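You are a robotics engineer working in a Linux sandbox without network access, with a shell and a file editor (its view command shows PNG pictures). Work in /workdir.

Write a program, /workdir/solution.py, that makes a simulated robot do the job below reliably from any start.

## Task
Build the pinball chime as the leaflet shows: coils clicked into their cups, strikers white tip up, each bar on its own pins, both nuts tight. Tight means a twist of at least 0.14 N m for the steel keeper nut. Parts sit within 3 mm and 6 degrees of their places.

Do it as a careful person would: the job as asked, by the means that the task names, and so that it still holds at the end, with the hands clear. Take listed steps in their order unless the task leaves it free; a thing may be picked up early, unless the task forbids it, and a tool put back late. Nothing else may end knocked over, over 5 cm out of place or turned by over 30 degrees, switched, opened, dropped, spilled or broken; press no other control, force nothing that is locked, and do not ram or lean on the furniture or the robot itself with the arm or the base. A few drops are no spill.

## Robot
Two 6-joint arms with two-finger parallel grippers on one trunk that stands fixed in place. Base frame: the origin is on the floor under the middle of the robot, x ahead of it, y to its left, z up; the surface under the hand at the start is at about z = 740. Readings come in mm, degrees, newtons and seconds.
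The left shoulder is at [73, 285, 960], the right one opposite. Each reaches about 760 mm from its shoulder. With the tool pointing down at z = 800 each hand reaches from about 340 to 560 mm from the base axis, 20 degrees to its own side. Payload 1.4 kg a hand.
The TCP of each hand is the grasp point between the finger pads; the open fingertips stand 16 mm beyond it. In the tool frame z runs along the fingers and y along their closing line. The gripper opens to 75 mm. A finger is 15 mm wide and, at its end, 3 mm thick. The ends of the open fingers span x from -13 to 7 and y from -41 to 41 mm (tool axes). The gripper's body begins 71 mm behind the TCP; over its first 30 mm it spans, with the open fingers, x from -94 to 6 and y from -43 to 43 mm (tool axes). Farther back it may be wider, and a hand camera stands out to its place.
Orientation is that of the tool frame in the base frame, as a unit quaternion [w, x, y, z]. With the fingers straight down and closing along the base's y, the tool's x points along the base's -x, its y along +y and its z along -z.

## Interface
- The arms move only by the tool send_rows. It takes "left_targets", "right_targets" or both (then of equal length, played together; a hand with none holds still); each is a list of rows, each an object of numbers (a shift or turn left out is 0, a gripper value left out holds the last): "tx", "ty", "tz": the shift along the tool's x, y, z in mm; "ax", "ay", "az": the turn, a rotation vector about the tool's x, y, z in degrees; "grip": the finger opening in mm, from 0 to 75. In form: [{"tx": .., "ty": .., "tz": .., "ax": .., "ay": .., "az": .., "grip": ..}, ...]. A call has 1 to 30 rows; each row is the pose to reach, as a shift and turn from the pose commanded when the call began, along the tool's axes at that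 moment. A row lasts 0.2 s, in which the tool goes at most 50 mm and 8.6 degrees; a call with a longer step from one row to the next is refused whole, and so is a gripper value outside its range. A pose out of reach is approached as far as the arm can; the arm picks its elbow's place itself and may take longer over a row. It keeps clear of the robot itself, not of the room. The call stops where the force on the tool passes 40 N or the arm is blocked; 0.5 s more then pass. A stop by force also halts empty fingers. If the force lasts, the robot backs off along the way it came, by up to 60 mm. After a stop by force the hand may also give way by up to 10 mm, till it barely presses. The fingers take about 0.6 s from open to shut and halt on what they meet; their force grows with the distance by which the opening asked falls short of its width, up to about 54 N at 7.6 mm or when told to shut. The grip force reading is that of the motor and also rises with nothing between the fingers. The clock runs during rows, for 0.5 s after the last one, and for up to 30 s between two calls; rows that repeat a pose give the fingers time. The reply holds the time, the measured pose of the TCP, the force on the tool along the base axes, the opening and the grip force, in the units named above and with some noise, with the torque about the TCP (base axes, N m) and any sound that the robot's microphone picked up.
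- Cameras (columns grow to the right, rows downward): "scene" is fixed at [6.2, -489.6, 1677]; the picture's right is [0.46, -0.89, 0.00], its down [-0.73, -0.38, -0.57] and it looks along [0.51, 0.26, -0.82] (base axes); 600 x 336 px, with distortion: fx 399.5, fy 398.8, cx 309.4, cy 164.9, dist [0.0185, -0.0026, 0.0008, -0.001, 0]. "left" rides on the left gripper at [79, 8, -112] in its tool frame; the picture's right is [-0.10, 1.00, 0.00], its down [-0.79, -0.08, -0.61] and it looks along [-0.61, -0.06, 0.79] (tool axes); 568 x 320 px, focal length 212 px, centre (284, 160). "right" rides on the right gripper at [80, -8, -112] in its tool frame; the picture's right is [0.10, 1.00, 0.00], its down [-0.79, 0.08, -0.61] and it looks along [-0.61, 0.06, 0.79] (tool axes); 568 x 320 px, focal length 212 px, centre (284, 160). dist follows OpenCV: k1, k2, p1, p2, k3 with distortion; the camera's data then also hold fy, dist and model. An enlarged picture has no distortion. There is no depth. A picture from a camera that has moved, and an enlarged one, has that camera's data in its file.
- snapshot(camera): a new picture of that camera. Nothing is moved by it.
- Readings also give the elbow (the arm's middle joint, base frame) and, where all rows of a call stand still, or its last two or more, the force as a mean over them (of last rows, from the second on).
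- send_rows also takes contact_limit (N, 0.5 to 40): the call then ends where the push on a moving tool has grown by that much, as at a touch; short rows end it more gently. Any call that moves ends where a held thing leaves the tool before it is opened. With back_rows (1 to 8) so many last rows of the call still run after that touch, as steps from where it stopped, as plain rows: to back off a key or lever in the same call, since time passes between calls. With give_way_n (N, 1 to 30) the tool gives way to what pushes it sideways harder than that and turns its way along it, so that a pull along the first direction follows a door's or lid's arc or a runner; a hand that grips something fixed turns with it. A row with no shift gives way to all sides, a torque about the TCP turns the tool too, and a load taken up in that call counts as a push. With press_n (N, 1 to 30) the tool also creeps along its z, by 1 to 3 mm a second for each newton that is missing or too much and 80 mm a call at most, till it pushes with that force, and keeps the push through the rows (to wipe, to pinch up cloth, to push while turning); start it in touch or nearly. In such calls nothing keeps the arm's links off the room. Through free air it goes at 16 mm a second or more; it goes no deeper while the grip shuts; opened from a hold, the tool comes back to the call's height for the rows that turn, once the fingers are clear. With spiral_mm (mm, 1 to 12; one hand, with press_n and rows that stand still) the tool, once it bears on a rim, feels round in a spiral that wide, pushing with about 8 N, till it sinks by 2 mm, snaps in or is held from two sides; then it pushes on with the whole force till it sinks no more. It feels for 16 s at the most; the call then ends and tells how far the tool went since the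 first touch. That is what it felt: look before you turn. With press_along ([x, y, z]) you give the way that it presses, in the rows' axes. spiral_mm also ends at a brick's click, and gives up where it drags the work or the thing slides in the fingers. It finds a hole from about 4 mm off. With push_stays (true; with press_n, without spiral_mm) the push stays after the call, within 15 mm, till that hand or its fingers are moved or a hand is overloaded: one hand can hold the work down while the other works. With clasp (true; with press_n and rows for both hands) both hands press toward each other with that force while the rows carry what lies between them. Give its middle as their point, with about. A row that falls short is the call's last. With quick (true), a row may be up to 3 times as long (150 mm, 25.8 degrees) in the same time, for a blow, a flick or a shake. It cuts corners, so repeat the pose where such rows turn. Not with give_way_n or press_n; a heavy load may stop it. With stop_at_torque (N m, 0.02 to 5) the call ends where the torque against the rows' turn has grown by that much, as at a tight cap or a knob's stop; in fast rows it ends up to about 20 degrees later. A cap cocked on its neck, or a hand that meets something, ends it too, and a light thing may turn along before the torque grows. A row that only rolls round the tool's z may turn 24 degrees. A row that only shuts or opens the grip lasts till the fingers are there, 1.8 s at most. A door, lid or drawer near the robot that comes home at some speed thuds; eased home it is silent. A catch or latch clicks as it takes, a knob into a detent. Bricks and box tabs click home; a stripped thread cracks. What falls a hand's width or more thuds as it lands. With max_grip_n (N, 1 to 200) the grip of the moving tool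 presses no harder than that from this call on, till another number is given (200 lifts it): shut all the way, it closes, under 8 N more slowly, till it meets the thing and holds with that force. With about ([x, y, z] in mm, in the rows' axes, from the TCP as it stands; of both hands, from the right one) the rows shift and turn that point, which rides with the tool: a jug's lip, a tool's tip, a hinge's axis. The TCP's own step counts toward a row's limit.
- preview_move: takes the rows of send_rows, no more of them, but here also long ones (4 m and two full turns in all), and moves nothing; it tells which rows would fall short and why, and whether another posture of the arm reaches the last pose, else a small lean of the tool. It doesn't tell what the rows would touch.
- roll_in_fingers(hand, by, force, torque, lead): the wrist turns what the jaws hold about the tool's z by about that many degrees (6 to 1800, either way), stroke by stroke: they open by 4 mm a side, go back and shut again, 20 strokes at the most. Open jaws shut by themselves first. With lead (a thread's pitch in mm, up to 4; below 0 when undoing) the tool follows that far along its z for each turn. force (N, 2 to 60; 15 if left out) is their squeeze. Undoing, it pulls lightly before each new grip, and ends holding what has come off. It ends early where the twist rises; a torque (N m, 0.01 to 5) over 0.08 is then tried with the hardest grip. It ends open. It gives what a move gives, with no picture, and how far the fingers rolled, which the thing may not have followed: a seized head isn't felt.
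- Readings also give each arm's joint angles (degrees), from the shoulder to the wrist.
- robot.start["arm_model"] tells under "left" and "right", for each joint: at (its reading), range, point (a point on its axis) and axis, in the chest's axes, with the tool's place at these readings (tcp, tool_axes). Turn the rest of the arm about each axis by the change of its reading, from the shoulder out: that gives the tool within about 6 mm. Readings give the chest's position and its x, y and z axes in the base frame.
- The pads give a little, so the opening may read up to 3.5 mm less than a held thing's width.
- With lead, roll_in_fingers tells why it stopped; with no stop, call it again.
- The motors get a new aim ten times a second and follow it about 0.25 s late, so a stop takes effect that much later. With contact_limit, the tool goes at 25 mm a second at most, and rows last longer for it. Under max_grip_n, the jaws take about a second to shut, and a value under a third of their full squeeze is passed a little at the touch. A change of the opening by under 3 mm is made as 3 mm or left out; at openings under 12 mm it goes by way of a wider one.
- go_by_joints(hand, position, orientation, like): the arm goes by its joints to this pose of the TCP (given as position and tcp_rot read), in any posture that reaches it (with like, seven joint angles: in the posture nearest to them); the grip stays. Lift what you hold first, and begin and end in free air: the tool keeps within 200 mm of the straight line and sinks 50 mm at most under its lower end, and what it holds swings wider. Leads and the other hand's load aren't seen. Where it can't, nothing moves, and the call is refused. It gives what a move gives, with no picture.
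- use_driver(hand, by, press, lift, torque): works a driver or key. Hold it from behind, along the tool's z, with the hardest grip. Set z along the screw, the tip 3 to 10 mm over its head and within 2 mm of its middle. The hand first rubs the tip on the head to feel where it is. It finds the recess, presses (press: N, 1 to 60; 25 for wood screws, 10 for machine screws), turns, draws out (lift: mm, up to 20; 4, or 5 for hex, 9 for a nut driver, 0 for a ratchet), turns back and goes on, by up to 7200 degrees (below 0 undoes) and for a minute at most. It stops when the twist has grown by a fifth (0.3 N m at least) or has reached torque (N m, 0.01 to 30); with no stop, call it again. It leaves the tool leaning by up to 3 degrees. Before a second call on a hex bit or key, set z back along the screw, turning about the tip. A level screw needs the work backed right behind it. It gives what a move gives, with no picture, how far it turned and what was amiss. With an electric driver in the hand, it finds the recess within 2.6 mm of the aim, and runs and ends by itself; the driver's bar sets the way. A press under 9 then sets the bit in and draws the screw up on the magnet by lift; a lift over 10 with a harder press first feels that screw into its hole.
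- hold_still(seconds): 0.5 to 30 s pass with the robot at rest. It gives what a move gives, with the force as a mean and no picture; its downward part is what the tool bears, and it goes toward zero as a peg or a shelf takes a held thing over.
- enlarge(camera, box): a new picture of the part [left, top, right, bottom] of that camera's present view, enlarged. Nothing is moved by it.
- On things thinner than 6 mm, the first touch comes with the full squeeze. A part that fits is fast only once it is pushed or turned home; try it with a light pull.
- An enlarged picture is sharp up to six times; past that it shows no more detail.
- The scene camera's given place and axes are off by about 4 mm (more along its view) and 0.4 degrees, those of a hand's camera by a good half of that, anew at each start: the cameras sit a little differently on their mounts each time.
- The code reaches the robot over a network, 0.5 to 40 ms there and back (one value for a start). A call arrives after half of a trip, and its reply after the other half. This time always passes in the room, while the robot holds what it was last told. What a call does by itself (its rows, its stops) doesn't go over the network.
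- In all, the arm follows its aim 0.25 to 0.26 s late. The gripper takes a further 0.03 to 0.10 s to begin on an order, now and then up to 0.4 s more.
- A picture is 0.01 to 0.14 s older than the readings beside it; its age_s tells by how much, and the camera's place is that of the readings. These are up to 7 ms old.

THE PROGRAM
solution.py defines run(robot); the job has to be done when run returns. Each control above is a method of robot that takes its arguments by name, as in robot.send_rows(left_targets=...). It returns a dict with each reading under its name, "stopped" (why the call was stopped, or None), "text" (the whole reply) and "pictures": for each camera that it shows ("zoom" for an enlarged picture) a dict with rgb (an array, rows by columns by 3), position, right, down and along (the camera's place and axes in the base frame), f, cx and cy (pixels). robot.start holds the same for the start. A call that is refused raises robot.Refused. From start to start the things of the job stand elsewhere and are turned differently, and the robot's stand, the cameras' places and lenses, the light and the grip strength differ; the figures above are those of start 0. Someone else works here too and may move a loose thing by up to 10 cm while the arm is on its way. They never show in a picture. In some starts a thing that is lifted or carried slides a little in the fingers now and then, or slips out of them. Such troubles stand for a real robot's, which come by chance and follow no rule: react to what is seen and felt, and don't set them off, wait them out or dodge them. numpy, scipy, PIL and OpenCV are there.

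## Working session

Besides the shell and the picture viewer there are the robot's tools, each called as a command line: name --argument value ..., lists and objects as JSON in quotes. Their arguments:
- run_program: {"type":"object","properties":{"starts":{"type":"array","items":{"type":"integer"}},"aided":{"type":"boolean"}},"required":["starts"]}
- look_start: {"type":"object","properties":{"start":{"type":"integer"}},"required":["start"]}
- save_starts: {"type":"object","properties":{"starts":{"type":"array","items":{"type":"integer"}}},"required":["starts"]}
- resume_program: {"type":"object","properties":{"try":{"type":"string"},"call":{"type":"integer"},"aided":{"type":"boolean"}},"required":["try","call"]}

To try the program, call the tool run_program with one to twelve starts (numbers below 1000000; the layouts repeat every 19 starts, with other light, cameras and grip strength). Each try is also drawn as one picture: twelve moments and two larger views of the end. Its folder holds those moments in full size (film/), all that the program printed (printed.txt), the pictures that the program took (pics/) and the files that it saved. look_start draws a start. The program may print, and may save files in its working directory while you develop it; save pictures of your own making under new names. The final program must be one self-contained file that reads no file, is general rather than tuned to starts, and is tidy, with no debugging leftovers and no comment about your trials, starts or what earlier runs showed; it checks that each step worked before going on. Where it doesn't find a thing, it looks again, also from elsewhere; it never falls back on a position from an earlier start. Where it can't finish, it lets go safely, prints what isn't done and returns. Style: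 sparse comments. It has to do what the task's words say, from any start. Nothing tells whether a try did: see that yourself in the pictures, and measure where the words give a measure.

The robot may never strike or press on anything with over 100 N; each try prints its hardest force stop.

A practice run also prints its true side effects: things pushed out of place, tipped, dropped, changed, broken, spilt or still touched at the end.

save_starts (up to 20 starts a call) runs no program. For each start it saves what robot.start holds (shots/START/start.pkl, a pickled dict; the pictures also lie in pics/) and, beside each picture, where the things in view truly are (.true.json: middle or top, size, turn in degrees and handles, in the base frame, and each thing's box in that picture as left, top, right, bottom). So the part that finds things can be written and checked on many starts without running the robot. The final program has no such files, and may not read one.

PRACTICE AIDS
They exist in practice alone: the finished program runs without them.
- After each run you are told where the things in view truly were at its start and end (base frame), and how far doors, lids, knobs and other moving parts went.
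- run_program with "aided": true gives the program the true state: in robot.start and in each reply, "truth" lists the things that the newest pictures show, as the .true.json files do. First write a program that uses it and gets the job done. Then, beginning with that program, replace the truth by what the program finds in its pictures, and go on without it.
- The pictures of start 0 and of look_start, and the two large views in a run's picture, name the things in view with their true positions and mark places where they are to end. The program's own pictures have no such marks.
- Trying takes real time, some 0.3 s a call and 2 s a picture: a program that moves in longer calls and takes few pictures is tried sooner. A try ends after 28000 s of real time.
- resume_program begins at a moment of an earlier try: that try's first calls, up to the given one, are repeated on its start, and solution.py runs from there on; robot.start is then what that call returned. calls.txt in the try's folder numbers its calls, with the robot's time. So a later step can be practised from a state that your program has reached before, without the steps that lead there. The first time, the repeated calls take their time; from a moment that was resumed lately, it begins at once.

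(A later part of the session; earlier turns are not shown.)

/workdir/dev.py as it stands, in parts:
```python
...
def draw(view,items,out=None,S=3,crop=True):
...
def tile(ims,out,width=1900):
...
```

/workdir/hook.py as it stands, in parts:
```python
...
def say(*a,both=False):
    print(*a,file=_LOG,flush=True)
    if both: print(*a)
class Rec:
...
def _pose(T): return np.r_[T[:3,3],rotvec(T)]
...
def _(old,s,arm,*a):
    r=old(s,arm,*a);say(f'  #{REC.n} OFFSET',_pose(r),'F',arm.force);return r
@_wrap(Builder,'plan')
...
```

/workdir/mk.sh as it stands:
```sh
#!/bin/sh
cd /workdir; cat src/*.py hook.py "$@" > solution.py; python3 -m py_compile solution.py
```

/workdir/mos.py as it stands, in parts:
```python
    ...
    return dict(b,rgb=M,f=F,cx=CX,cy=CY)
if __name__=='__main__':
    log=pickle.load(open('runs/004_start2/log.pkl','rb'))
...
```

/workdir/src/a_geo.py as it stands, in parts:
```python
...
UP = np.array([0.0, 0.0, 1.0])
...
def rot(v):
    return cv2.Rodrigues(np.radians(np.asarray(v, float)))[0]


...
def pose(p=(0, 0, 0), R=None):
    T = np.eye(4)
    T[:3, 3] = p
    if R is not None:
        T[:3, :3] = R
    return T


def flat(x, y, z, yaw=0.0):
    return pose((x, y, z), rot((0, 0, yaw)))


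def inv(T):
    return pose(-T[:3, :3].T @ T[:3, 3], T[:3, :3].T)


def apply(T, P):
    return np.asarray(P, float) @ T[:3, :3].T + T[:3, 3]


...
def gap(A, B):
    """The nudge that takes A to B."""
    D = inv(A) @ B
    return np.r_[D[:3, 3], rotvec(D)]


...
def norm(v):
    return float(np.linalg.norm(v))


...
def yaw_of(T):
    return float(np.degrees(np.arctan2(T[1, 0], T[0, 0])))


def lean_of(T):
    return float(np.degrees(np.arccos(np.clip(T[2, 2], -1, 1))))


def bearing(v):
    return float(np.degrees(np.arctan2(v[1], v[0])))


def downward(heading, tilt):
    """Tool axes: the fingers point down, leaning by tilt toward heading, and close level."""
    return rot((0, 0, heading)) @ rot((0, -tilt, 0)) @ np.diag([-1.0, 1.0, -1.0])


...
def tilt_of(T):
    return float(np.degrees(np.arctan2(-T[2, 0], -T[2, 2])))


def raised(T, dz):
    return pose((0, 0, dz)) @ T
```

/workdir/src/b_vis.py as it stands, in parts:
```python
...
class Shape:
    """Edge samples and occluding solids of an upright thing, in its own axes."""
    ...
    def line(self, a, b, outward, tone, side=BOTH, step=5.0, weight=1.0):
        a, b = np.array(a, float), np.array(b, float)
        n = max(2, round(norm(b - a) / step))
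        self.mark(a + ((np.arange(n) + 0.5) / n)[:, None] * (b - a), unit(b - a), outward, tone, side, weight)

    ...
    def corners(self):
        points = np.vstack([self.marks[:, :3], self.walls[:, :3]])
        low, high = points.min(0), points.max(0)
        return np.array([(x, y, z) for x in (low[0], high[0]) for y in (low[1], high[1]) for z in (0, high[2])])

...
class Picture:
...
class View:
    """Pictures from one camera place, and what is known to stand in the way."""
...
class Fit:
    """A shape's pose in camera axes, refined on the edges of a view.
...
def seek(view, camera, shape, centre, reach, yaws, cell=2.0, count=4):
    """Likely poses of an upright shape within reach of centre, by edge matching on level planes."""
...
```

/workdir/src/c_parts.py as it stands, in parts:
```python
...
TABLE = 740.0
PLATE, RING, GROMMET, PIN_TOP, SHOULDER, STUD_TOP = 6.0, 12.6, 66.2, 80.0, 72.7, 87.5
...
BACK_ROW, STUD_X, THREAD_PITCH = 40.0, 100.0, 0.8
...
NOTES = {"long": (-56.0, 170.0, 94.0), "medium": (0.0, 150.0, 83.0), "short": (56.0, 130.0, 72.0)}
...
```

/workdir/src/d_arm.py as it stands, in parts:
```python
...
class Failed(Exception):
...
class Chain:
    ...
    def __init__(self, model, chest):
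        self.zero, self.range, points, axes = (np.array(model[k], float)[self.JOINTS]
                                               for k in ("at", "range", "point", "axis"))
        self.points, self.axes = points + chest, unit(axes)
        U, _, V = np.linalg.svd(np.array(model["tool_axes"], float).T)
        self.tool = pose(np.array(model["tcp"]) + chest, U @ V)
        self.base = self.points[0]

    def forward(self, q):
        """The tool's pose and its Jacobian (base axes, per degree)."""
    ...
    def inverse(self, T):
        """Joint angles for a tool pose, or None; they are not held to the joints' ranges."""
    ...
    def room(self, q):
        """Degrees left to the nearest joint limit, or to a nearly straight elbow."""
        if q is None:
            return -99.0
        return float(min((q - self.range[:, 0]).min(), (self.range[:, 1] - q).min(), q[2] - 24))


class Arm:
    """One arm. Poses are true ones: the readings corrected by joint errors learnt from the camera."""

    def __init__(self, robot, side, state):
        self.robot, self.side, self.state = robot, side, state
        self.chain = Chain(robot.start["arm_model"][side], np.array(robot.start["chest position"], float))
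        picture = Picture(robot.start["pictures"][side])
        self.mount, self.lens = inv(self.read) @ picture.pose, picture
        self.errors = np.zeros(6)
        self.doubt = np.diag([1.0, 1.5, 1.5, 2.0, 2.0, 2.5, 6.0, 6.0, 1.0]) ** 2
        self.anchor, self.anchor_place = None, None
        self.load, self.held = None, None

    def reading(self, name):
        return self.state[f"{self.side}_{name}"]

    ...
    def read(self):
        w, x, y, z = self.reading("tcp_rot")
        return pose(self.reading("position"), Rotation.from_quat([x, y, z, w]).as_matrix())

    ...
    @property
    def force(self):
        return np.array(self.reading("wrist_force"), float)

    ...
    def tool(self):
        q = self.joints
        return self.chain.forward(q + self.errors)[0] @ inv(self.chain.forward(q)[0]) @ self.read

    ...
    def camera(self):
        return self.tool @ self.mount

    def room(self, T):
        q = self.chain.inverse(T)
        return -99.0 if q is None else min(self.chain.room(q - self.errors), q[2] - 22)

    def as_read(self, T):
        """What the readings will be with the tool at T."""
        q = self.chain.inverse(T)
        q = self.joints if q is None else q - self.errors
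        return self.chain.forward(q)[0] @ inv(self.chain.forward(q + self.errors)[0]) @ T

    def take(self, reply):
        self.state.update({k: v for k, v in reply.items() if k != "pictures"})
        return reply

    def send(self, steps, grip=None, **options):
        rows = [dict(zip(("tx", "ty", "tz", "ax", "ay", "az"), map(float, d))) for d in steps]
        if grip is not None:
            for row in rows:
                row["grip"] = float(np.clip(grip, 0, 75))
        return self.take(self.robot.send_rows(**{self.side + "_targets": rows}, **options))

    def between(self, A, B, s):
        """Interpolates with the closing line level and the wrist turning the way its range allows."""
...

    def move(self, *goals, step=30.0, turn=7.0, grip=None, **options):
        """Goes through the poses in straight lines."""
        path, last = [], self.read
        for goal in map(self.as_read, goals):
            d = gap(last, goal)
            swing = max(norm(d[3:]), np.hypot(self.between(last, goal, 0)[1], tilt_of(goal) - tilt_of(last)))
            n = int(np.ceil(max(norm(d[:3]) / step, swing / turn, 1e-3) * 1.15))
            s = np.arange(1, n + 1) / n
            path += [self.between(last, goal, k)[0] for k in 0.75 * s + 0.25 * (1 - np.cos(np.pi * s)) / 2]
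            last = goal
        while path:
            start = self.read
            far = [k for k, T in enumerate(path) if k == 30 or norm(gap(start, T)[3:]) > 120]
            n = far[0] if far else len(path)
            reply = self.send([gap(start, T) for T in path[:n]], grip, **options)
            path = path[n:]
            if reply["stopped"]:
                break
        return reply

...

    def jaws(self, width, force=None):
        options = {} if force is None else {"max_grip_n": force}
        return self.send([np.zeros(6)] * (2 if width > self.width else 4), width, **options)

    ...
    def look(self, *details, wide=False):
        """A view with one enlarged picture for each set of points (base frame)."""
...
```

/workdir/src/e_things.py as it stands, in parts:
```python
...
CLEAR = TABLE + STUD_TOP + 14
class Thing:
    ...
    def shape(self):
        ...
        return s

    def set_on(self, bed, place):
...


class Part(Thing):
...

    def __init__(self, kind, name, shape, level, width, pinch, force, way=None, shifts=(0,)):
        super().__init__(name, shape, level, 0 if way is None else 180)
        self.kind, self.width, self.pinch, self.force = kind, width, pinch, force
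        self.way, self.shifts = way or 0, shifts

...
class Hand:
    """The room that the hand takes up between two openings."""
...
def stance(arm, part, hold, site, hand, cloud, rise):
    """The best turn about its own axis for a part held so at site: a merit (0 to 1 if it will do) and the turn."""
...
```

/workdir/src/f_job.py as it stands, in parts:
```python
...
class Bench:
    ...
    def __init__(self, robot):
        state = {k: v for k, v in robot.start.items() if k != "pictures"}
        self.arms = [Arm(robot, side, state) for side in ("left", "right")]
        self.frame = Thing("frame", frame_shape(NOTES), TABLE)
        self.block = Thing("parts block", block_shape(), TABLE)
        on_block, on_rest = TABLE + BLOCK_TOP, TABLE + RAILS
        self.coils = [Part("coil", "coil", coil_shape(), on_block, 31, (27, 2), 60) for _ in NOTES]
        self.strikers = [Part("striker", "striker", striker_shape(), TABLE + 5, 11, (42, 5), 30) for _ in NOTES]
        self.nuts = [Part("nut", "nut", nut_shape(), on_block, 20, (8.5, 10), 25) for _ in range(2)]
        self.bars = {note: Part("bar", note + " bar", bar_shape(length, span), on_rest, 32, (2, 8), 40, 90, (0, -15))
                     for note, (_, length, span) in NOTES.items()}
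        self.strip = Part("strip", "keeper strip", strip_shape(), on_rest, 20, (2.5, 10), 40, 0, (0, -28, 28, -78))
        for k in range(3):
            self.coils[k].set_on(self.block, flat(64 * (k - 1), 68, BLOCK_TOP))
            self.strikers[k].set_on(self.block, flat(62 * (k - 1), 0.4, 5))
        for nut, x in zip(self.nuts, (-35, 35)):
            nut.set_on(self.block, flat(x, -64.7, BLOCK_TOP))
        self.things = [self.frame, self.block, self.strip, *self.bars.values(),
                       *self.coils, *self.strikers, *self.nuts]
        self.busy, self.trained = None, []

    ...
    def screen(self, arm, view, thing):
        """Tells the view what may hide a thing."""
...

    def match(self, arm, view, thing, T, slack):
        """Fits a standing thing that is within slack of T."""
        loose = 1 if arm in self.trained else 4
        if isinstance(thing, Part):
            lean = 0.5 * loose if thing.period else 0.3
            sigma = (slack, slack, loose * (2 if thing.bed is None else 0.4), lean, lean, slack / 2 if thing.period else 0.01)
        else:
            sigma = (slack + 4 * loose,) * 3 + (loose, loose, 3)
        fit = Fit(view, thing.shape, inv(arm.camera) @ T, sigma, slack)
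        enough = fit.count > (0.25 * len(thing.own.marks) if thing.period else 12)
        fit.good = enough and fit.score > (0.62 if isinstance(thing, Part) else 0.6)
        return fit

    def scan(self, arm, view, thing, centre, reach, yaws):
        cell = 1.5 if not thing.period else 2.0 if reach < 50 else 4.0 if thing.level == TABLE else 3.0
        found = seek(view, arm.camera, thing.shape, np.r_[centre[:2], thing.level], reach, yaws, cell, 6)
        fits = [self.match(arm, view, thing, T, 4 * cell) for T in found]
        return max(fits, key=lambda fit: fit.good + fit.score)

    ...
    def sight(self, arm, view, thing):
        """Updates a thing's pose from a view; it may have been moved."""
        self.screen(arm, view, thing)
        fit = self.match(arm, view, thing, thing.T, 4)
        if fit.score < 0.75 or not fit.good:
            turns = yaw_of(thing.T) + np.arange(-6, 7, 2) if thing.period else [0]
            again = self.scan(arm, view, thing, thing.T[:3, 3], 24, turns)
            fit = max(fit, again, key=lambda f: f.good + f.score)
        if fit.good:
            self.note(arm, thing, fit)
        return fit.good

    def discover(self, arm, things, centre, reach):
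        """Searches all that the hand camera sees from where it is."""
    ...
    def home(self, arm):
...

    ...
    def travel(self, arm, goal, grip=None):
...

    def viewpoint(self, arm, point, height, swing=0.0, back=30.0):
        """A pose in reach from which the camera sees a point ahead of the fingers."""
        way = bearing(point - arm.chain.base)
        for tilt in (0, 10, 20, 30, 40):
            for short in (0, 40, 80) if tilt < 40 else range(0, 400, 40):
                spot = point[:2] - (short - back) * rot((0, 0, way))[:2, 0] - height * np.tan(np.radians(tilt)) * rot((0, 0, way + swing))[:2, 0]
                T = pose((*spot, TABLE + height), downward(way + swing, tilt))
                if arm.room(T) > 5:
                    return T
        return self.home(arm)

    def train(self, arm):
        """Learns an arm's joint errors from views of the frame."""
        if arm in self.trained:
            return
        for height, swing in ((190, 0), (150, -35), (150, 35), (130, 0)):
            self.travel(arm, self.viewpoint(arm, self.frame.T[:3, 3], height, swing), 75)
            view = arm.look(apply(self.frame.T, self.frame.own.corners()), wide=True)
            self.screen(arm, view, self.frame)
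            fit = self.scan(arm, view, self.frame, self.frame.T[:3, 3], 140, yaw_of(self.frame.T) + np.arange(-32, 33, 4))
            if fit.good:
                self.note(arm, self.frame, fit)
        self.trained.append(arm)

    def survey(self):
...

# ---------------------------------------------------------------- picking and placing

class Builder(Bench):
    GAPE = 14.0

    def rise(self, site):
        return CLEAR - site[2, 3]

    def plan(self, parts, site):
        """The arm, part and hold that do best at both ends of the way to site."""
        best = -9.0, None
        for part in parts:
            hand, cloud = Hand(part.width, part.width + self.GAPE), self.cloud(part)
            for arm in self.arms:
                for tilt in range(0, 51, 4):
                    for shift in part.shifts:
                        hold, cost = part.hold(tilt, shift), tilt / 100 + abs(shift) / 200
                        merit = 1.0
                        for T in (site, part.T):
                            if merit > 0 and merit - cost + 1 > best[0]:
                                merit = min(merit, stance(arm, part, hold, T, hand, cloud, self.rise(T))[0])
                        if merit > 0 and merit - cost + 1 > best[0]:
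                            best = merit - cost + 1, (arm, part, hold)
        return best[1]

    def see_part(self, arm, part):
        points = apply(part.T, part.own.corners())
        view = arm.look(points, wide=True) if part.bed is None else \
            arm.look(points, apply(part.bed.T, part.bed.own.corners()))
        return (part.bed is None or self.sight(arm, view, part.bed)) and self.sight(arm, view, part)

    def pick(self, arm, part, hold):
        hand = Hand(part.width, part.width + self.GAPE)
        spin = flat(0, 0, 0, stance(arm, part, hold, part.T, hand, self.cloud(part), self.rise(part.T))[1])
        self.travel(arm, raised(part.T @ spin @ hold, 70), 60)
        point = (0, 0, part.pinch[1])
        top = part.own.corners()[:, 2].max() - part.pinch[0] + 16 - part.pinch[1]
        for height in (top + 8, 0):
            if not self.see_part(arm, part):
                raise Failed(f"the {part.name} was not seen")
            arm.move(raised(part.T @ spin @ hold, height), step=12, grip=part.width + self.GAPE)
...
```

```bash
cd /workdir; python3 - <<'EOF'
import re
s=open('src/d_arm.py').read()
a=s.index('    def move(self, *goals'); b=s.index('    def jaws(self')
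new='''    def line(self, start, goal, step, turn=7.0):
        d = gap(start, goal)
        swing = max(norm(d[3:]), np.hypot(self.between(start, goal, 0)[1], tilt_of(goal) - tilt_of(start)))
        n = int(np.ceil(max(norm(d[:3]) / step, swing / turn, 1e-3) * 1.15))
        s = np.arange(1, n + 1) / n
        return [self.between(start, goal, k)[0] for k in 0.75 * s + 0.25 * (1 - np.cos(np.pi * s)) / 2]

    def steer(self, path, grip=None, **options):
        """Leads the aim on through poses (as read); says whether it got to the end."""
        while path:
            far = [k for k, T in enumerate(path) if k == 30 or norm(gap(self.aim, T)[3:]) > 120]
            n = far[0] if far else len(path)
            if self.send([gap(self.aim, T) for T in path[:n]], grip, **options)["stopped"]:
                self.aim = self.read
                return False
            self.aim, path = path[n - 1], path[n:]
        return True

    def move(self, goal, step=30.0, grip=None, **options):
        self.aim = self.read
        return self.steer(self.line(self.aim, self.as_read(goal), step), grip, **options)

    def approach(self, goal, grip=None, drop=12.0):
        """Comes down on goal with each joint turning its usual way, so that friction always leaves the same lag."""
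        goal = self.as_read(goal)
        low, high = self.chain.inverse(goal), self.chain.inverse(raised(goal, drop))
        self.aim = self.read
        if low is None or high is None:
            return self.steer(self.line(self.aim, goal, 6), grip)
        way = np.where(low >= high, 1, -1)
        way[[0, 4, 5]] = 1
        slack = way * np.array([0.4, 0.35, 0.35, 0.8, 0.8, 0.8])
        ramp = [self.chain.forward(low + (high - low) * s - slack * max(0, 1.5 * s - 0.5))[0]
                for s in np.linspace(1, 0, 7)]
        return self.steer(self.line(self.aim, ramp[0], 12) + ramp[:1] + ramp, grip)

    def bear(self, calm, point, push):
        """Sets the aim so that a point pushes straight down; the soft joints would otherwise push aslant."""
        force, q = push * UP, self.joints
        want = np.r_[force, np.cross(point - self.tool[:3, 3], force) / 1000] - (self.wrench - calm)
        T, J = self.chain.forward(q)
        torques = np.r_[np.degrees(want[:3]) / 1000, want[3:]] @ J
        shift = self.chain.forward(q - np.degrees(torques / self.STIFFNESS))[0] @ inv(T)
        path = self.line(self.aim, shift @ self.aim, 4, 1.5)
        return self.steer(path + path[-1:] * 2)

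'''
s=s[:a]+new+s[b:]
s=s.replace('''learnt from the camera."""

''','''learnt from the camera."""
    STIFFNESS = np.array([80, 80, 80, 10.5, 10.5, 10.5])  # N m a radian

''')
s=s.replace("self.load, self.held = None, None\n","self.load, self.held, self.aim = None, None, self.read\n")
s=s.replace('''    def force(self):
        return np.array(self.reading("wrist_force"), float)''','''    def wrench(self):
        return np.r_[self.reading("wrist_force"), self.reading("torque")]''')
s=s.replace('''        self.state.update({k: v for k, v in reply.items() if k != "pictures"})
''','''        self.state.update({k: v for k, v in reply.items() if k != "pictures"})
        self.heard += " ".join(line for line in reply["text"].splitlines() if "click" in line or "crack" in line)
''')
s=s.replace("self.anchor, self.anchor_place = None, None\n","self.anchor, self.anchor_place, self.heard = None, None, \"\"\n")
open('src/d_arm.py','w').write(s)

s=open('src/f_job.py').read()
a=s.index('# ---------------------------------------------------------------- picking and placing')
open('src/f_bench.py','w').write(s[:a].rstrip('\n')+'\n')
import os; os.remove('src/f_job.py')
s=open('src/f_bench.py').read()
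s=s.replace("TABLE + 5, 11, (42, 5), 30)","TABLE + 5, 11, (46, 8), 30)")
s=s.replace('''        found = seek(view, arm.camera, thing.shape, np.r_[centre[:2], thing.level], reach, yaws, cell, 6)
''','''        found = seek(view, arm.camera, thing.shape, np.r_[centre[:2], thing.level], reach, yaws, cell, 6)
''')
s=s.replace("turns = yaw_of(thing.T) + np.arange(-6, 7, 2) if thing.period else [0]","turns = yaw_of(thing.T) + (np.arange(-6, 7, 2) if thing.period else np.zeros(1))")
open('src/f_bench.py','w').write(s)
open('src/g_job.py','w').write('''

# ---------------------------------------------------------------- picking and placing

class Builder(Bench):
    GAPE = 14.0

    def rise(self, site):
        return CLEAR - site[2, 3]

    def plan(self, parts, site):
        """The arm, part and hold that do best at both ends of the way to site."""
        best = -9.0, None
        for part in parts:
            hand, cloud = Hand(part.width, part.width + self.GAPE), self.cloud(part)
            for arm in self.arms:
                for tilt in range(0, 51, 4):
                    for shift in part.shifts:
                        hold, cost = part.hold(tilt, shift), tilt / 100 + abs(shift) / 200
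                        merit = 1.0
                        for T in (site, part.T):
                            if merit > 0 and merit - cost + 1 > best[0]:
                                merit = min(merit, stance(arm, part, hold, T, hand, cloud, self.rise(T))[0])
                        if merit > 0 and merit - cost + 1 > best[0]:
                            best = merit - cost + 1, (arm, part, hold)
        return best[1]

    def see_part(self, arm, part):
        points = apply(part.T, part.own.corners())
        view = arm.look(points, wide=True) if part.bed is None else \\
            arm.look(points, apply(part.bed.T, part.bed.own.corners()))
        return (part.bed is None or self.sight(arm, view, part.bed)) and self.sight(arm, view, part)

    def pick(self, arm, part, hold):
        hand = Hand(part.width, part.width + self.GAPE)
        spin = flat(0, 0, 0, stance(arm, part, hold, part.T, hand, self.cloud(part), self.rise(part.T))[1])
        self.travel(arm, raised(part.T @ spin @ hold, 60), 60)
        point = (0, 0, part.pinch[1])
        top = part.own.corners()[:, 2].max() - part.pinch[0] + 16 - part.pinch[1]
        for height in (top + 8, 0, 0, 0, 0):
            if not self.see_part(arm, part):
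                raise Failed(f"the {part.name} was not seen")
            goal = part.T @ spin @ hold
            if norm(apply(goal, point) - apply(arm.tool, point)) < 1.2 and norm(gap(goal, arm.tool)[3:]) < 1:
                break
            arm.approach(raised(goal, height), part.width + self.GAPE)
        arm.jaws(0, part.force)
        if abs(arm.width - part.width + 1) > 3.5:
            raise Failed(f"the {part.name} was not gripped")
        self.see_part(arm, part)
        arm.load, arm.held = part, inv(arm.tool) @ part.T @ spin
        part.set_on(None, None)
        arm.move(raised(arm.tool, 25), step=6)

    def see_load(self, arm, view):
        """Measures how the load sits in the fingers."""
        part = arm.load
        self.screen(arm, view, part)
        start, pivot = inv(arm.mount) @ arm.held, apply(inv(arm.held), (0, 0, part.pinch[1]))
        spin = 1.0 if part.period else 0.01
        fit = Fit(view, part.own, start, (0.5, 0.5, 0.5, 0.7, 0.7, 0.7 * spin), 1.5, pivot)
        wide = Fit(view, part.own, start, (3, 3, 3, 5, 5, 3 * spin), 6, pivot)
        if wide.score > fit.score + 0.1:
            fit = wide
        if fit.score > 0.5:
            arm.held = arm.mount @ fit.T
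        return fit.score > 0.5

    def offset(self, arm, seat):
        """Looks, and gives the load's pose in the axes of its seat."""
        load, site = arm.tool @ arm.held, self.frame.T @ seat
        details = [np.vstack([apply(load, spot), apply(site, spot)]) for spot in arm.load.spots]
        view = arm.look(*details, apply(self.frame.T, self.frame.own.corners()))
        if not self.sight(arm, view, self.frame):
            raise Failed("the frame was not seen")
        if not self.see_load(arm, view):
            raise Failed("the load was not seen")
        return inv(self.frame.T @ seat) @ arm.tool @ arm.held

    def miss(self, part, off):
        return float(np.hypot(*(apply(off, part.ends) - part.ends)[:, :2].T).max())

    def over_seat(self, arm, seat, height):
        return self.frame.T @ seat @ flat(0, 0, height) @ inv(arm.held)

    def carry(self, arm, seat, entry):
        """Takes the load to above its seat; gives the seat turned to suit the hand."""
        part = arm.load
        hand, site = Hand(part.width, part.width + self.GAPE), self.frame.T @ seat
        seat = seat @ flat(0, 0, 0, stance(arm, part, inv(arm.held), site, hand, self.cloud(part), self.rise(site))[1])
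        self.travel(arm, self.over_seat(arm, seat, entry + 15))
        self.offset(arm, seat)
        arm.approach(self.over_seat(arm, seat, entry + 10))
        self.offset(arm, seat)
        return seat

    def line_up(self, arm, seat, height):
        for k in range(5):
            arm.approach(self.over_seat(arm, seat, height))
            off = self.offset(arm, seat)
            if self.miss(arm.load, off) < 0.5 + 0.1 * k and lean_of(off) < 1.5:
                break
        return off

    def lower(self, arm, seat, by):
        arm.steer(arm.line(arm.aim, raised(arm.aim, -by), 2))
        return self.offset(arm, seat)

    def let_go(self, arm, seat):
        part = arm.load
        arm.jaws(part.width + self.GAPE)
        arm.load = None
        part.set_on(self.frame, seat)
        self.travel(arm, arm.tool)
''')
s=open('src/e_things.py').read()
s=s.replace('''way=None, shifts=(0,)):
        super().__init__(name, shape, level, 0 if way is None else 180)
''','''way=None, shifts=(0,), ends=((0, 0, 0),)):
        super().__init__(name, shape, level, 0 if way is None else 180)
        self.ends = np.array(ends, float)
        cube = np.array([(x, y, z) for x in (-18, 18) for y in (-18, 18) for z in (0, 5)])
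        self.spots = [shape.corners()] if way is None else [end + cube for end in self.ends]
''')
open('src/e_things.py','w').write(s)
s=open('src/f_bench.py').read()
s=s.replace("40, 90, (0, -15))\n","40, 90, (0, -15),\n                                ((0, -span / 2, 0), (0, span / 2, 0)))\n")
s=s.replace("40, 0, (0, -28, 28, -78))\n","40, 0, (0, -28, 28, -78),\n                          ((-STUD_X, 0, 0), (STUD_X, 0, 0)))\n")
open('src/f_bench.py','w').write(s)
s=open('hook.py').read()
s=s.replace("'F',arm.force)","'F',arm.wrench)")
s+='''
import base64 as _b64,zlib as _zl
def _state(o,memo):
    if isinstance(o,(Thing,Shape,Arm,Chain,Picture,Bench)):
        if id(o) in memo: return ('ref',id(o))
        memo[id(o)]=1
        return ('obj',id(o),type(o).__name__,{k:_state(v,memo) for k,v in vars(o).items() if k not in('robot','_fits','_noted','tones','rgb')})
    if isinstance(o,list): return ('list',[_state(v,memo) for v in o])
    if isinstance(o,dict) and any(isinstance(v,Thing) for v in o.values()): return ('dict',{k:_state(v,memo) for k,v in o.items()})
    return ('raw',o)
def _build(d,memo):
    if d[0]=='ref': return memo[d[1]]
    if d[0]=='obj':
        o=memo[d[1]]=object.__new__(globals()[d[2]])
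        for k,v in d[3].items(): setattr(o,k,_build(v,memo))
        return o
    if d[0]=='list': return [_build(v,memo) for v in d[1]]
    if d[0]=='dict': return {k:_build(v,memo) for k,v in d[1].items()}
    return d[1]
def checkpoint(b,tag):
    open(f'ck_{REC.n:04d}_{tag}.txt','w').write(f"CK={_b64.b64encode(_zl.compress(_pk.dumps((REC.n,_state(b,{})))))!r}\\n");say('CHECKPOINT',REC.n,tag)
def begin(robot,verbose=1):
    if 'CK' not in globals():
        b=Builder(Rec(robot,verbose));b.survey();checkpoint(b,'survey');return b
    r=Rec(robot,verbose);r.n,d=_pk.loads(_zl.decompress(_b64.b64decode(CK)));b=_build(d,{})
    for a in b.arms: a.robot=r
    return b
'''
open('hook.py','w').write(s)
EOF
cat > e7.py <<'EOF'
def run(robot):
    b=begin(robot,1)
    try:
        for note,(x,_,span) in NOTES.items():
            seat=flat(x,BACK_ROW-span/2,PLATE);entry=RING-PLATE
            arm,part,hold=b.plan([c for c in b.coils if c.bed is b.block],b.frame.T@seat)
            b.pick(arm,part,hold)
            seat=b.carry(arm,seat,entry)
            for k in range(3):
                off=b.line_up(arm,seat,entry+2.5);calm=arm.wrench
                off=b.lower(arm,seat,off[2,3]-1)
                if off[2,3]<entry-1.2: break
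            rest=arm.aim;arm.heard=''
            for n in (4,8,14,20,26,32):
                arm.bear(calm,(arm.tool@arm.held)[:3,3],n);say('push',n,arm.wrench-calm);off=b.offset(arm,seat)
                if arm.heard or off[2,3]>entry-1: break
            arm.steer(arm.line(arm.aim,rest,6,2));b.offset(arm,seat)
            b.let_go(arm,seat);b.see_part(arm,part);say('RESULT',_pose(inv(seat)@part.place));checkpoint(b,note)
    except Exception: say(_tb.format_exc(),both=True)
EOF
cat > view.py <<'EOF'
import sys
from dev import *
def load(f):
    V=pickle.load(open(f,'rb'))
    def sh(d):
        s=Shape();vars(s).update(d);return s
    ps=[]
    for p in V['pics']:
        ps.append(Picture(dict(rgb=cv2.imdecode(p['rgb'],1),f=p['f'],cx=p['c'][0]+.5,cy=p['c'][1]+.5,position=p['pose'][:3,3],right=p['pose'][:3,0],down=p['pose'][:3,1],along=p['pose'][:3,2])))
    v=View(ps,V['veil']);v.solids=[(sh(a),b) for a,b in V['solids']]
    return v,sh(V['shape']),V['T']
if __name__=='__main__':
    run=glob.glob(f'/workdir/runs/{sys.argv[1]}*')[0];size=int(sys.argv[2]);ims=[]
    for tag in sys.argv[3:]:
        whole=tag.endswith('+');raw=tag.endswith('-');tag=tag.rstrip('+-')
        f=sorted(glob.glob(f'{run}/views/*{tag}*'))[0];v,s,T=load(f)
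        S=min(4,max(p.f for p in v.pictures)/v.pictures[0].f*1.3) if not whole else 2
        if raw:
            M=v.pictures[-1].rgb
        else: M=draw(v,[(s,T)],S=max(S,2),crop=not whole)
        k=size/max(M.shape[:2]);M=cv2.resize(M,None,fx=k,fy=k,interpolation=cv2.INTER_AREA if k<1 else cv2.INTER_CUBIC)
        cv2.putText(M,os.path.basename(f)[:-4],(3,14),0,.5,(255,255,0),1);ims.append(M)
    tile(ims,'/workdir/tmp/v.png',1600)
EOF
./mk.sh e7.py
```

```text
(no output)
```

run_program --starts '[5]' --aided true

```text
start 5: the program ran to its end; ended at 84 s after 97 calls; force stops 0; side effects: ch coil0 is still touched; picture: runs/013_start5/film.png
truly, at the start (base frame, mm): chime frame middle [487.0, 80.0, 784.0], turned -95.0 degrees; chime striker middle [524.0, -99.0, 773.0], turned -78.0 degrees; long chime bar middle [497.0, 362.0, 756.0], turned -55.0 degrees; chime striker middle [536.0, -159.0, 773.0], turned -78.0 degrees; medium chime bar middle [420.0, 470.0, 756.0], turned -55.0 degrees; chime striker middle [549.0, -220.0, 773.0], turned -78.0 degrees; short chime bar middle [459.0, 416.0, 756.0], turned -55.0 degrees; red keeper strip middle [333.0, 240.0, 756.0], turned -84.0 degrees; chime coil middle [590.0, -83.0, 781.0], turned -78.0 degrees; chime coil middle [603.0, -146.0, 781.0], turned -78.0 degrees; chime coil middle [616.0, -208.0, 781.0], turned -78.0 degrees; steel keeper nut middle [466.0, -138.0, 768.0], turned -78.0 degrees; steel keeper nut middle [480.0, -207.0, 768.0], turned -78.0 degrees; keeper rest middle [333.0, 240.0, 747.0], turned 6.0 degrees; chime bar rest middle [459.0, 416.0, 747.0], turned -55.0 degrees; chime parts block middle [536.0, -159.0, 750.0], turned -78.0 degrees
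truly, at the end (base frame, mm): chime frame middle [487.0, 80.0, 784.0], turned -95.0 degrees; chime striker middle [524.0, -99.0, 773.0], turned -78.0 degrees; long chime bar middle [497.0, 362.0, 756.0], turned -55.0 degrees; chime striker middle [536.0, -159.0, 773.0], turned -78.0 degrees; medium chime bar middle [420.0, 470.0, 756.0], turned -55.0 degrees; chime striker middle [549.0, -220.0, 773.0], turned -78.0 degrees; short chime bar middle [459.0, 416.0, 756.0], turned -55.0 degrees; red keeper strip middle [333.0, 240.0, 756.0], turned -84.0 degrees; chime coil middle [484.0, 135.0, 768.0], turned -134.0 degrees; chime coil middle [603.0, -146.0, 781.0], turned -78.0 degrees; chime coil middle [616.0, -208.0, 781.0], turned -78.0 degrees; steel keeper nut middle [466.0, -138.0, 768.0], turned -78.0 degrees; steel keeper nut middle [480.0, -207.0, 768.0], turned -78.0 degrees; keeper rest middle [333.0, 240.0, 747.0], turned 6.0 degrees; chime bar rest middle [459.0, 416.0, 747.0], turned -55.0 degrees; chime parts block middle [536.0, -159.0, 750.0], turned -78.0 degrees
Traceback (most recent call last):
  File "solution.py", line 1274, in run
    off=b.lower(arm,seat,off[2,3]-1)
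  File "solution.py", line 1154, in lower
    return self.offset(arm, seat)
           ~~~~~~~~~~~^^^^^^^^^^^
  File "solution.py", line 1198, in <lambda>
    setattr(cls,name,lambda *a,**k:f(old,*a,**k))
                                   ~^^^^^^^^^^^^
  File "solution.py", line 1231, in _
    r=old(s,arm,*a);say(f'  #{REC.n} OFFSET',_pose(r),'F',arm.wrench);return r
  File "solution.py", line 1122, in offset
    raise Failed("the frame was not seen")
<run_path>.Failed: the frame was not seen
```

```bash
cd /workdir; grep -v "sees frame\|sees parts\| load " runs/013*/log.txt | cut -c1-230
```

```text
  #15 discover ['frame'] [0.86, 0.23, 0.25, 0.47, 0.31, 0.26]
  #35 l sees long bar 0.86 n=126 d=None at [491.69 368.05 755.99  -0.05   0.16 126.62]
  #35 discover ['keeper strip', 'long bar', 'medium bar', 'short bar'] [0.13, 0.18, 0.24, 0.14, 0.21, 0.19, 0.86, 0.39, 0.26, 0.4, 0.42, 0.4, 0.36, 0.37, 0.26, 0.3, 0.34, 0.39, 0.38, 0.36, 0.35, 0.33, 0.27, 0.28]
  #43 l sees medium bar 0.90 n=103 d=None at [412.33 471.63 755.42   0.19  -0.11 126.42]
  #43 l sees short bar 0.90 n=145 d=None at [450.76 418.6  755.08   0.25   0.09 126.36]
  #43 discover ['keeper strip', 'medium bar', 'short bar'] [0.78, 0.24, 0.78, 0.27, 0.33, 0.41, 0.6, 0.4, 0.32, 0.9, 0.99, 0.34, 0.9, 0.39, 0.22, 0.39, 0.32, 0.42]
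  #64 discover ['parts block'] [0.86, 0.46, 0.86, 0.86, 0.86, 0.17]
CHECKPOINT 64 survey
#64 PLAN coil ('left', array([597.83, -73.41, 760.5 ]), 'tilt', 48, array([-1.49,  0.  , 28.34])) 5.7 s
  #68 l sees coil 0.89 n=108 d=[ 0.2   0.15 -0.21 -0.09  0.07  0.  ] at [590.32 -76.76 761.18  -0.25   0.01 -77.63]
  #71 l sees coil 0.87 n=123 d=[-0.18 -0.23  0.13  0.03 -0.06 -0.  ] at [589.98 -76.17 761.37  -0.17   0.   -77.6 ]
  #74 l sees coil 0.71 n=118 d=[ 0.17 -0.04  0.04  0.32 -0.23 -0.  ] at [589.64 -76.17 760.82   0.01  -0.37 -77.68]
   #75 t=65.1 send_rows l 4r [0. 0. 0. 0. 0. 0. 0.] {'max_grip_n': 60} p=[584.3, -91.5, 798.2] F=[-1.3, 1.2, 0.7] M=[-0.01, 0.0, -0.01] w=31.0 gf=50.5  
  #77 l sees coil 0.75 n=85 d=[ 0.72 -0.04 -0.02  0.13 -0.16  0.  ] at [589.9  -76.87 760.98  -0.02  -0.64 -77.6 ]
  #82 OFFSET [ 2.15  6.14 98.97  0.22 -1.18  0.82] F [-4.7  -0.6  -1.4   0.07 -0.04  0.04]
  #85 OFFSET [-0.17  5.4  23.69  0.54 -0.72  0.04] F [ 0.4  -0.4   0.2   0.    0.05  0.02]
  #88 OFFSET [-0.09  0.3   9.65  0.11 -0.08  0.11] F [-0.1   0.2   0.    0.02  0.    0.01]
  #91 OFFSET [ 0.12  0.54  5.63 -0.05 -0.13  0.14] F [-0.8   1.3   3.5   0.06 -0.01  0.03]
  #94 OFFSET [-0.23 -0.05  3.56 -0.16  0.28 -0.06] F [-3.1   1.    0.1   0.01 -0.03  0.01]
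  #97 MISSED frame [(0.79, 285), (0.79, 286), (0.49, 301), (0.55, 267), (0.79, 285), (0.34, 255), (0.29, 320)]
Traceback (most recent call last):
  File "solution.py", line 1274, in run
    off=b.lower(arm,seat,off[2,3]-1)
  File "solution.py", line 1154, in lower
    return self.offset(arm, seat)
           ~~~~~~~~~~~^^^^^^^^^^^
  File "solution.py", line 1198, in <lambda>
    setattr(cls,name,lambda *a,**k:f(old,*a,**k))
                                   ~^^^^^^^^^^^^
  File "solution.py", line 1231, in _
    r=old(s,arm,*a);say(f'  #{REC.n} OFFSET',_pose(r),'F',arm.wrench);return r
  File "solution.py", line 1122, in offset
    raise Failed("the frame was not seen")
<run_path>.Failed: the frame was not seen
```

```bash
cd /workdir; python3 - <<'EOF'
s=open('src/f_bench.py').read()
s=s.replace('''        enough = fit.count > (0.25 * len(thing.own.marks) if thing.period else 12)
''','''        enough = fit.count > (12 if not thing.period else 120 if thing is self.frame else 60)
''')
a=s.index('    def viewpoint(self'); b=s.index('    def train(self')
s=s[:a]+'''    def viewpoint(self, arm, point, height, swing=0.0):
        """A pose in reach from which the camera sees a point, clear of the fingers."""
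        way = bearing(point - arm.chain.base)
        for tilt in (0, 10, 20, 30, 40):
            R = downward(way + swing, tilt)
            eye, ray = R @ arm.mount[:3, 3], R @ (-0.3, 0, 1)
            ahead = eye - ray * (height + eye[2]) / ray[2]
            for short in (0, 30) if tilt < 40 else range(0, 400, 40):
                T = pose((*(point - ahead - short * rot((0, 0, way))[:, 0])[:2], TABLE + height), R)
                if arm.room(T) > 5:
                    return T
        return self.home(arm)

'''+s[b:]
a=s.index('        for arm in self.arms:\n            self.train(arm)')
s=s[:a]+'''        for arm in self.arms:
            self.train(arm)
        bars = list(self.bars.values())
        for things, x, y in (([self.block], 250, 30), ([self.strip], -160, -150), (bars, -320, -30), (bars, -260, -120)):
            self.look_for(things, apply(self.frame.T, (x, y, 0)))

    def look_for(self, things, point):
        missing = [t for t in things if t.place is None]
        if missing:
            arm = min(self.arms, key=lambda a: norm(point - a.chain.base))
            self.travel(arm, self.viewpoint(arm, point, 240), 0)
            self.discover(arm, missing, point, 200)
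'''
open('src/f_bench.py','w').write(s)

s=open('src/d_arm.py').read()
s=s.replace('''    def approach(self, goal, grip=None, drop=12.0):''','''    def approach(self, goal, grip=None, drop=12.0, free=True):''')
s=s.replace('''        self.aim = self.read
        if low is None or high is None:''','''        if free:
            self.aim = self.read
        if low is None or high is None:''')
open('src/d_arm.py','w').write(s)
s=open('src/g_job.py').read()
s=s.replace('''    def line_up(self, arm, seat, height):
        for k in range(5):
            arm.approach(self.over_seat(arm, seat, height))
''','''    def line_up(self, arm, seat, height):
        for k in range(5):
            arm.approach(self.over_seat(arm, seat, height), free=False)
            arm.aim = arm.read
''')
s=s.replace('''        arm.approach(self.over_seat(arm, seat, entry + 10))
''','''        arm.approach(self.over_seat(arm, seat, entry + 10))
        arm.aim = arm.read
''')
open('src/g_job.py','w').write(s)
EOF
sed -i 's/if off\[2,3\]<entry-1.2: break/if off[2,3]<entry-0.5 and b.miss(part,off)<1.2: break/; s/or off\[2,3\]>entry-1: break/or off[2,3]>entry-.3: break/' e7.py; ./mk.sh e7.py
```

```text
(no output)
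```

run_program --starts '[5]' --aided true

```text
start 5: the program ran to its end; ended at 106 s after 115 calls; force stops 0; side effects: ch coil0 is still touched; picture: runs/014_start5/film.png
truly, at the start (base frame, mm): chime frame middle [487.0, 80.0, 784.0], turned -95.0 degrees; chime striker middle [524.0, -99.0, 773.0], turned -78.0 degrees; long chime bar middle [497.0, 362.0, 756.0], turned -55.0 degrees; chime striker middle [536.0, -159.0, 773.0], turned -78.0 degrees; medium chime bar middle [420.0, 470.0, 756.0], turned -55.0 degrees; chime striker middle [549.0, -220.0, 773.0], turned -78.0 degrees; short chime bar middle [459.0, 416.0, 756.0], turned -55.0 degrees; red keeper strip middle [333.0, 240.0, 756.0], turned -84.0 degrees; chime coil middle [590.0, -83.0, 781.0], turned -78.0 degrees; chime coil middle [603.0, -146.0, 781.0], turned -78.0 degrees; chime coil middle [616.0, -208.0, 781.0], turned -78.0 degrees; steel keeper nut middle [466.0, -138.0, 768.0], turned -78.0 degrees; steel keeper nut middle [480.0, -207.0, 768.0], turned -78.0 degrees; keeper rest middle [333.0, 240.0, 747.0], turned 6.0 degrees; chime bar rest middle [459.0, 416.0, 747.0], turned -55.0 degrees; chime parts block middle [536.0, -159.0, 750.0], turned -78.0 degrees
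truly, at the end (base frame, mm): chime frame middle [487.0, 80.0, 784.0], turned -95.0 degrees; chime striker middle [524.0, -99.0, 773.0], turned -78.0 degrees; long chime bar middle [497.0, 362.0, 756.0], turned -55.0 degrees; chime striker middle [536.0, -159.0, 773.0], turned -78.0 degrees; medium chime bar middle [420.0, 470.0, 756.0], turned -55.0 degrees; chime striker middle [549.0, -220.0, 773.0], turned -78.0 degrees; short chime bar middle [459.0, 416.0, 756.0], turned -55.0 degrees; red keeper strip middle [333.0, 240.0, 756.0], turned -84.0 degrees; chime coil middle [485.0, 136.0, 766.0], turned -133.0 degrees; chime coil middle [603.0, -146.0, 781.0], turned -78.0 degrees; chime coil middle [616.0, -208.0, 781.0], turned -78.0 degrees; steel keeper nut middle [466.0, -138.0, 768.0], turned -78.0 degrees; steel keeper nut middle [480.0, -207.0, 768.0], turned -78.0 degrees; keeper rest middle [333.0, 240.0, 747.0], turned 6.0 degrees; chime bar rest middle [459.0, 416.0, 747.0], turned -55.0 degrees; chime parts block middle [536.0, -159.0, 750.0], turned -78.0 degrees
Traceback (most recent call last):
  File "solution.py", line 1285, in run
    arm.bear(calm,(arm.tool@arm.held)[:3,3],n);say('push',n,arm.wrench-calm);off=b.offset(arm,seat)
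                                                                                 ~~~~~~~~^^^^^^^^^^
  File "solution.py", line 1205, in <lambda>
    setattr(cls,name,lambda *a,**k:f(old,*a,**k))
                                   ~^^^^^^^^^^^^
  File "solution.py", line 1238, in _
    r=old(s,arm,*a);say(f'  #{REC.n} OFFSET',_pose(r),'F',arm.wrench);return r
  File "solution.py", line 1127, in offset
    raise Failed("the frame was not seen")
<run_path>.Failed: the frame was not seen
```

```bash
cd /workdir; grep -v "sees frame\|sees parts\| load \|sees coil" runs/014*/log.txt | cut -c1-200
```

```text
  #15 discover ['frame'] [0.86, 0.24, 0.26, 0.46, 0.86, 0.2]
  #48 discover ['parts block'] [0.87, 0.45, 0.87, 0.87, 0.87, 0.28]
  #57 l sees keeper strip 0.81 n=218 d=None at [329.65 244.46 753.52   0.05  -0.09  97.1 ]
  #57 discover ['keeper strip'] [0.81, 0.49, 0.5, 0.49, 0.48, 0.81]
  #65 l sees long bar 0.71 n=170 d=None at [491.63 371.95 755.22  -0.24   0.42 126.54]
  #65 l sees medium bar 0.83 n=143 d=None at [412.78 476.11 756.48   0.25   0.19 126.74]
  #65 l sees short bar 0.84 n=145 d=None at [451.3  423.51 755.37   0.07   0.26 126.71]
  #65 discover ['long bar', 'medium bar', 'short bar'] [0.71, 0.62, 0.28, 0.52, 0.25, 0.51, 0.83, 0.3, 0.53, 0.0, 0.58, 0.32, 0.84, 0.39, 0.3, 0.37, 0.26, 0.33]
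CHECKPOINT 65 survey
#65 PLAN coil ('left', array([598.14, -73.5 , 760.98]), 'tilt', 48, array([-1.49,  0.  , 28.34])) 6.4 s
   #78 t=68.8 send_rows l 4r [0. 0. 0. 0. 0. 0. 0.] {'max_grip_n': 60} p=[583.5, -90.7, 796.9] F=[-1.8, 1.6, 0.3] M=[0.02, -0.02, -0.04] w=31.0 gf=51.0  
  #85 OFFSET [  2.47   5.3  100.82   0.29  -1.16   0.89] F [ 1.8  -0.3  -2.1  -0.03 -0.03 -0.01]
  #88 OFFSET [ 0.3   4.96 22.39  0.62 -0.48 -0.11] F [ 0.3   0.3  -0.4   0.    0.03 -0.03]
  #91 OFFSET [-0.21  1.02  8.43  0.22 -0.04  0.23] F [ 1.4   0.1  -1.   -0.02  0.   -0.03]
  #94 OFFSET [-0.2  -0.48  8.5  -0.05  0.11  0.03] F [-3.2   0.9   0.6   0.01 -0.03 -0.01]
  #97 OFFSET [ 0.31 -0.24  5.7   0.07  0.08  0.05] F [-0.8   0.5   1.4   0.03 -0.01 -0.03]
push 4 [ 2.1  -0.5   3.1  -0.06  0.08 -0.02]
  #100 OFFSET [-0.03  0.35  1.9  -0.08  0.47  0.47] F [-1.1   0.4   3.7  -0.05  0.05 -0.03]
push 8 [-3.2  -0.1   7.3  -0.05  0.06  0.06]
  #103 OFFSET [0.08 0.34 1.75 0.1  0.47 0.52] F [-6.4   0.8   7.9  -0.04  0.03  0.05]
push 14 [ 3.6   0.2  12.6   0.04 -0.02  0.02]
  #106 OFFSET [ 0.44  0.12  1.55 -0.14 -0.23  0.43] F [ 0.4   1.1  13.2   0.05 -0.05  0.01]
   #107 t=99.0 send_rows l 10r [23.2 12.7  2.4 -3.1  4.  -0.3]  p=[481.1, 140.2, 769.6] F=[-3.5, 2.1, 18.5] M=[-0.15, -0.11, -0.05] w=31.0 gf=50.9  ['heard: snap']
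push 20 [-0.3   1.2  17.9  -0.16 -0.08 -0.04]
  #109 OFFSET [ 0.05 -0.21  0.71 -0.42 -0.43  0.79] F [-3.5   2.1  18.5  -0.15 -0.11 -0.05]
push 26 [ 0.8  -2.6  26.1   0.13  0.21 -0.04]
  #112 OFFSET [ 0.16 -0.27  0.67 -0.37 -0.67  0.97] F [-2.4  -1.7  26.7   0.14  0.18 -0.05]
push 32 [ 1.5  -0.9  28.5  -0.09  0.02 -0.02]
  #115 MISSED frame [(0.43, 264), (0.31, 287), (0.19, 322), (0.31, 280), (0.37, 334), (0.22, 385), (0.46, 304)]
Traceback (most recent call last):
  File "solution.py", line 1285, in run
    arm.bear(calm,(arm.tool@arm.held)[:3,3],n);say('push',n,arm.wrench-calm);off=b.offset(arm,seat)
                                                                                 ~~~~~~~~^^^^^^^^^^
  File "solution.py", line 1205, in <lambda>
    setattr(cls,name,lambda *a,**k:f(old,*a,**k))
                                   ~^^^^^^^^^^^^
  File "solution.py", line 1238, in _
    r=old(s,arm,*a);say(f'  #{REC.n} OFFSET',_pose(r),'F',arm.wrench);return r
  File "solution.py", line 1127, in offset
    raise Failed("the frame was not seen")
<run_path>.Failed: the frame was not seen
```

```bash
cd /workdir; python3 view.py 014 780 0112_frame+ 0115_frame+ 0109_load 0094_load; grep "#11[25]" runs/014*/log.txt | cut -c1-200; tail -4 runs/014*/calls.txt | cut -c1-300
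```

```text
  #112 l sees frame 0.76 n=274 d=[-1.79 -3.27 -3.83 -0.68  0.29  0.2 ] at [485.88  91.04 736.25   0.17   0.65 -93.58]
  #112 load coil True 0.79 n=65 d=[ 0.02 -0.07  0.02 -0.03 -0.   -0.  ] y=[-1.2  -0.08  1.27]
  #112 OFFSET [ 0.16 -0.27  0.67 -0.37 -0.67  0.97] F [-2.4  -1.7  26.7   0.14  0.18 -0.05]
  #115 MISSED frame [(0.43, 264), (0.31, 287), (0.19, 322), (0.31, 280), (0.37, 334), (0.22, 385), (0.46, 304)]
112 102.7 s snapshot
113 106.2 s send_rows
114 106.3 s enlarge
115 106.3 s snapshot
```

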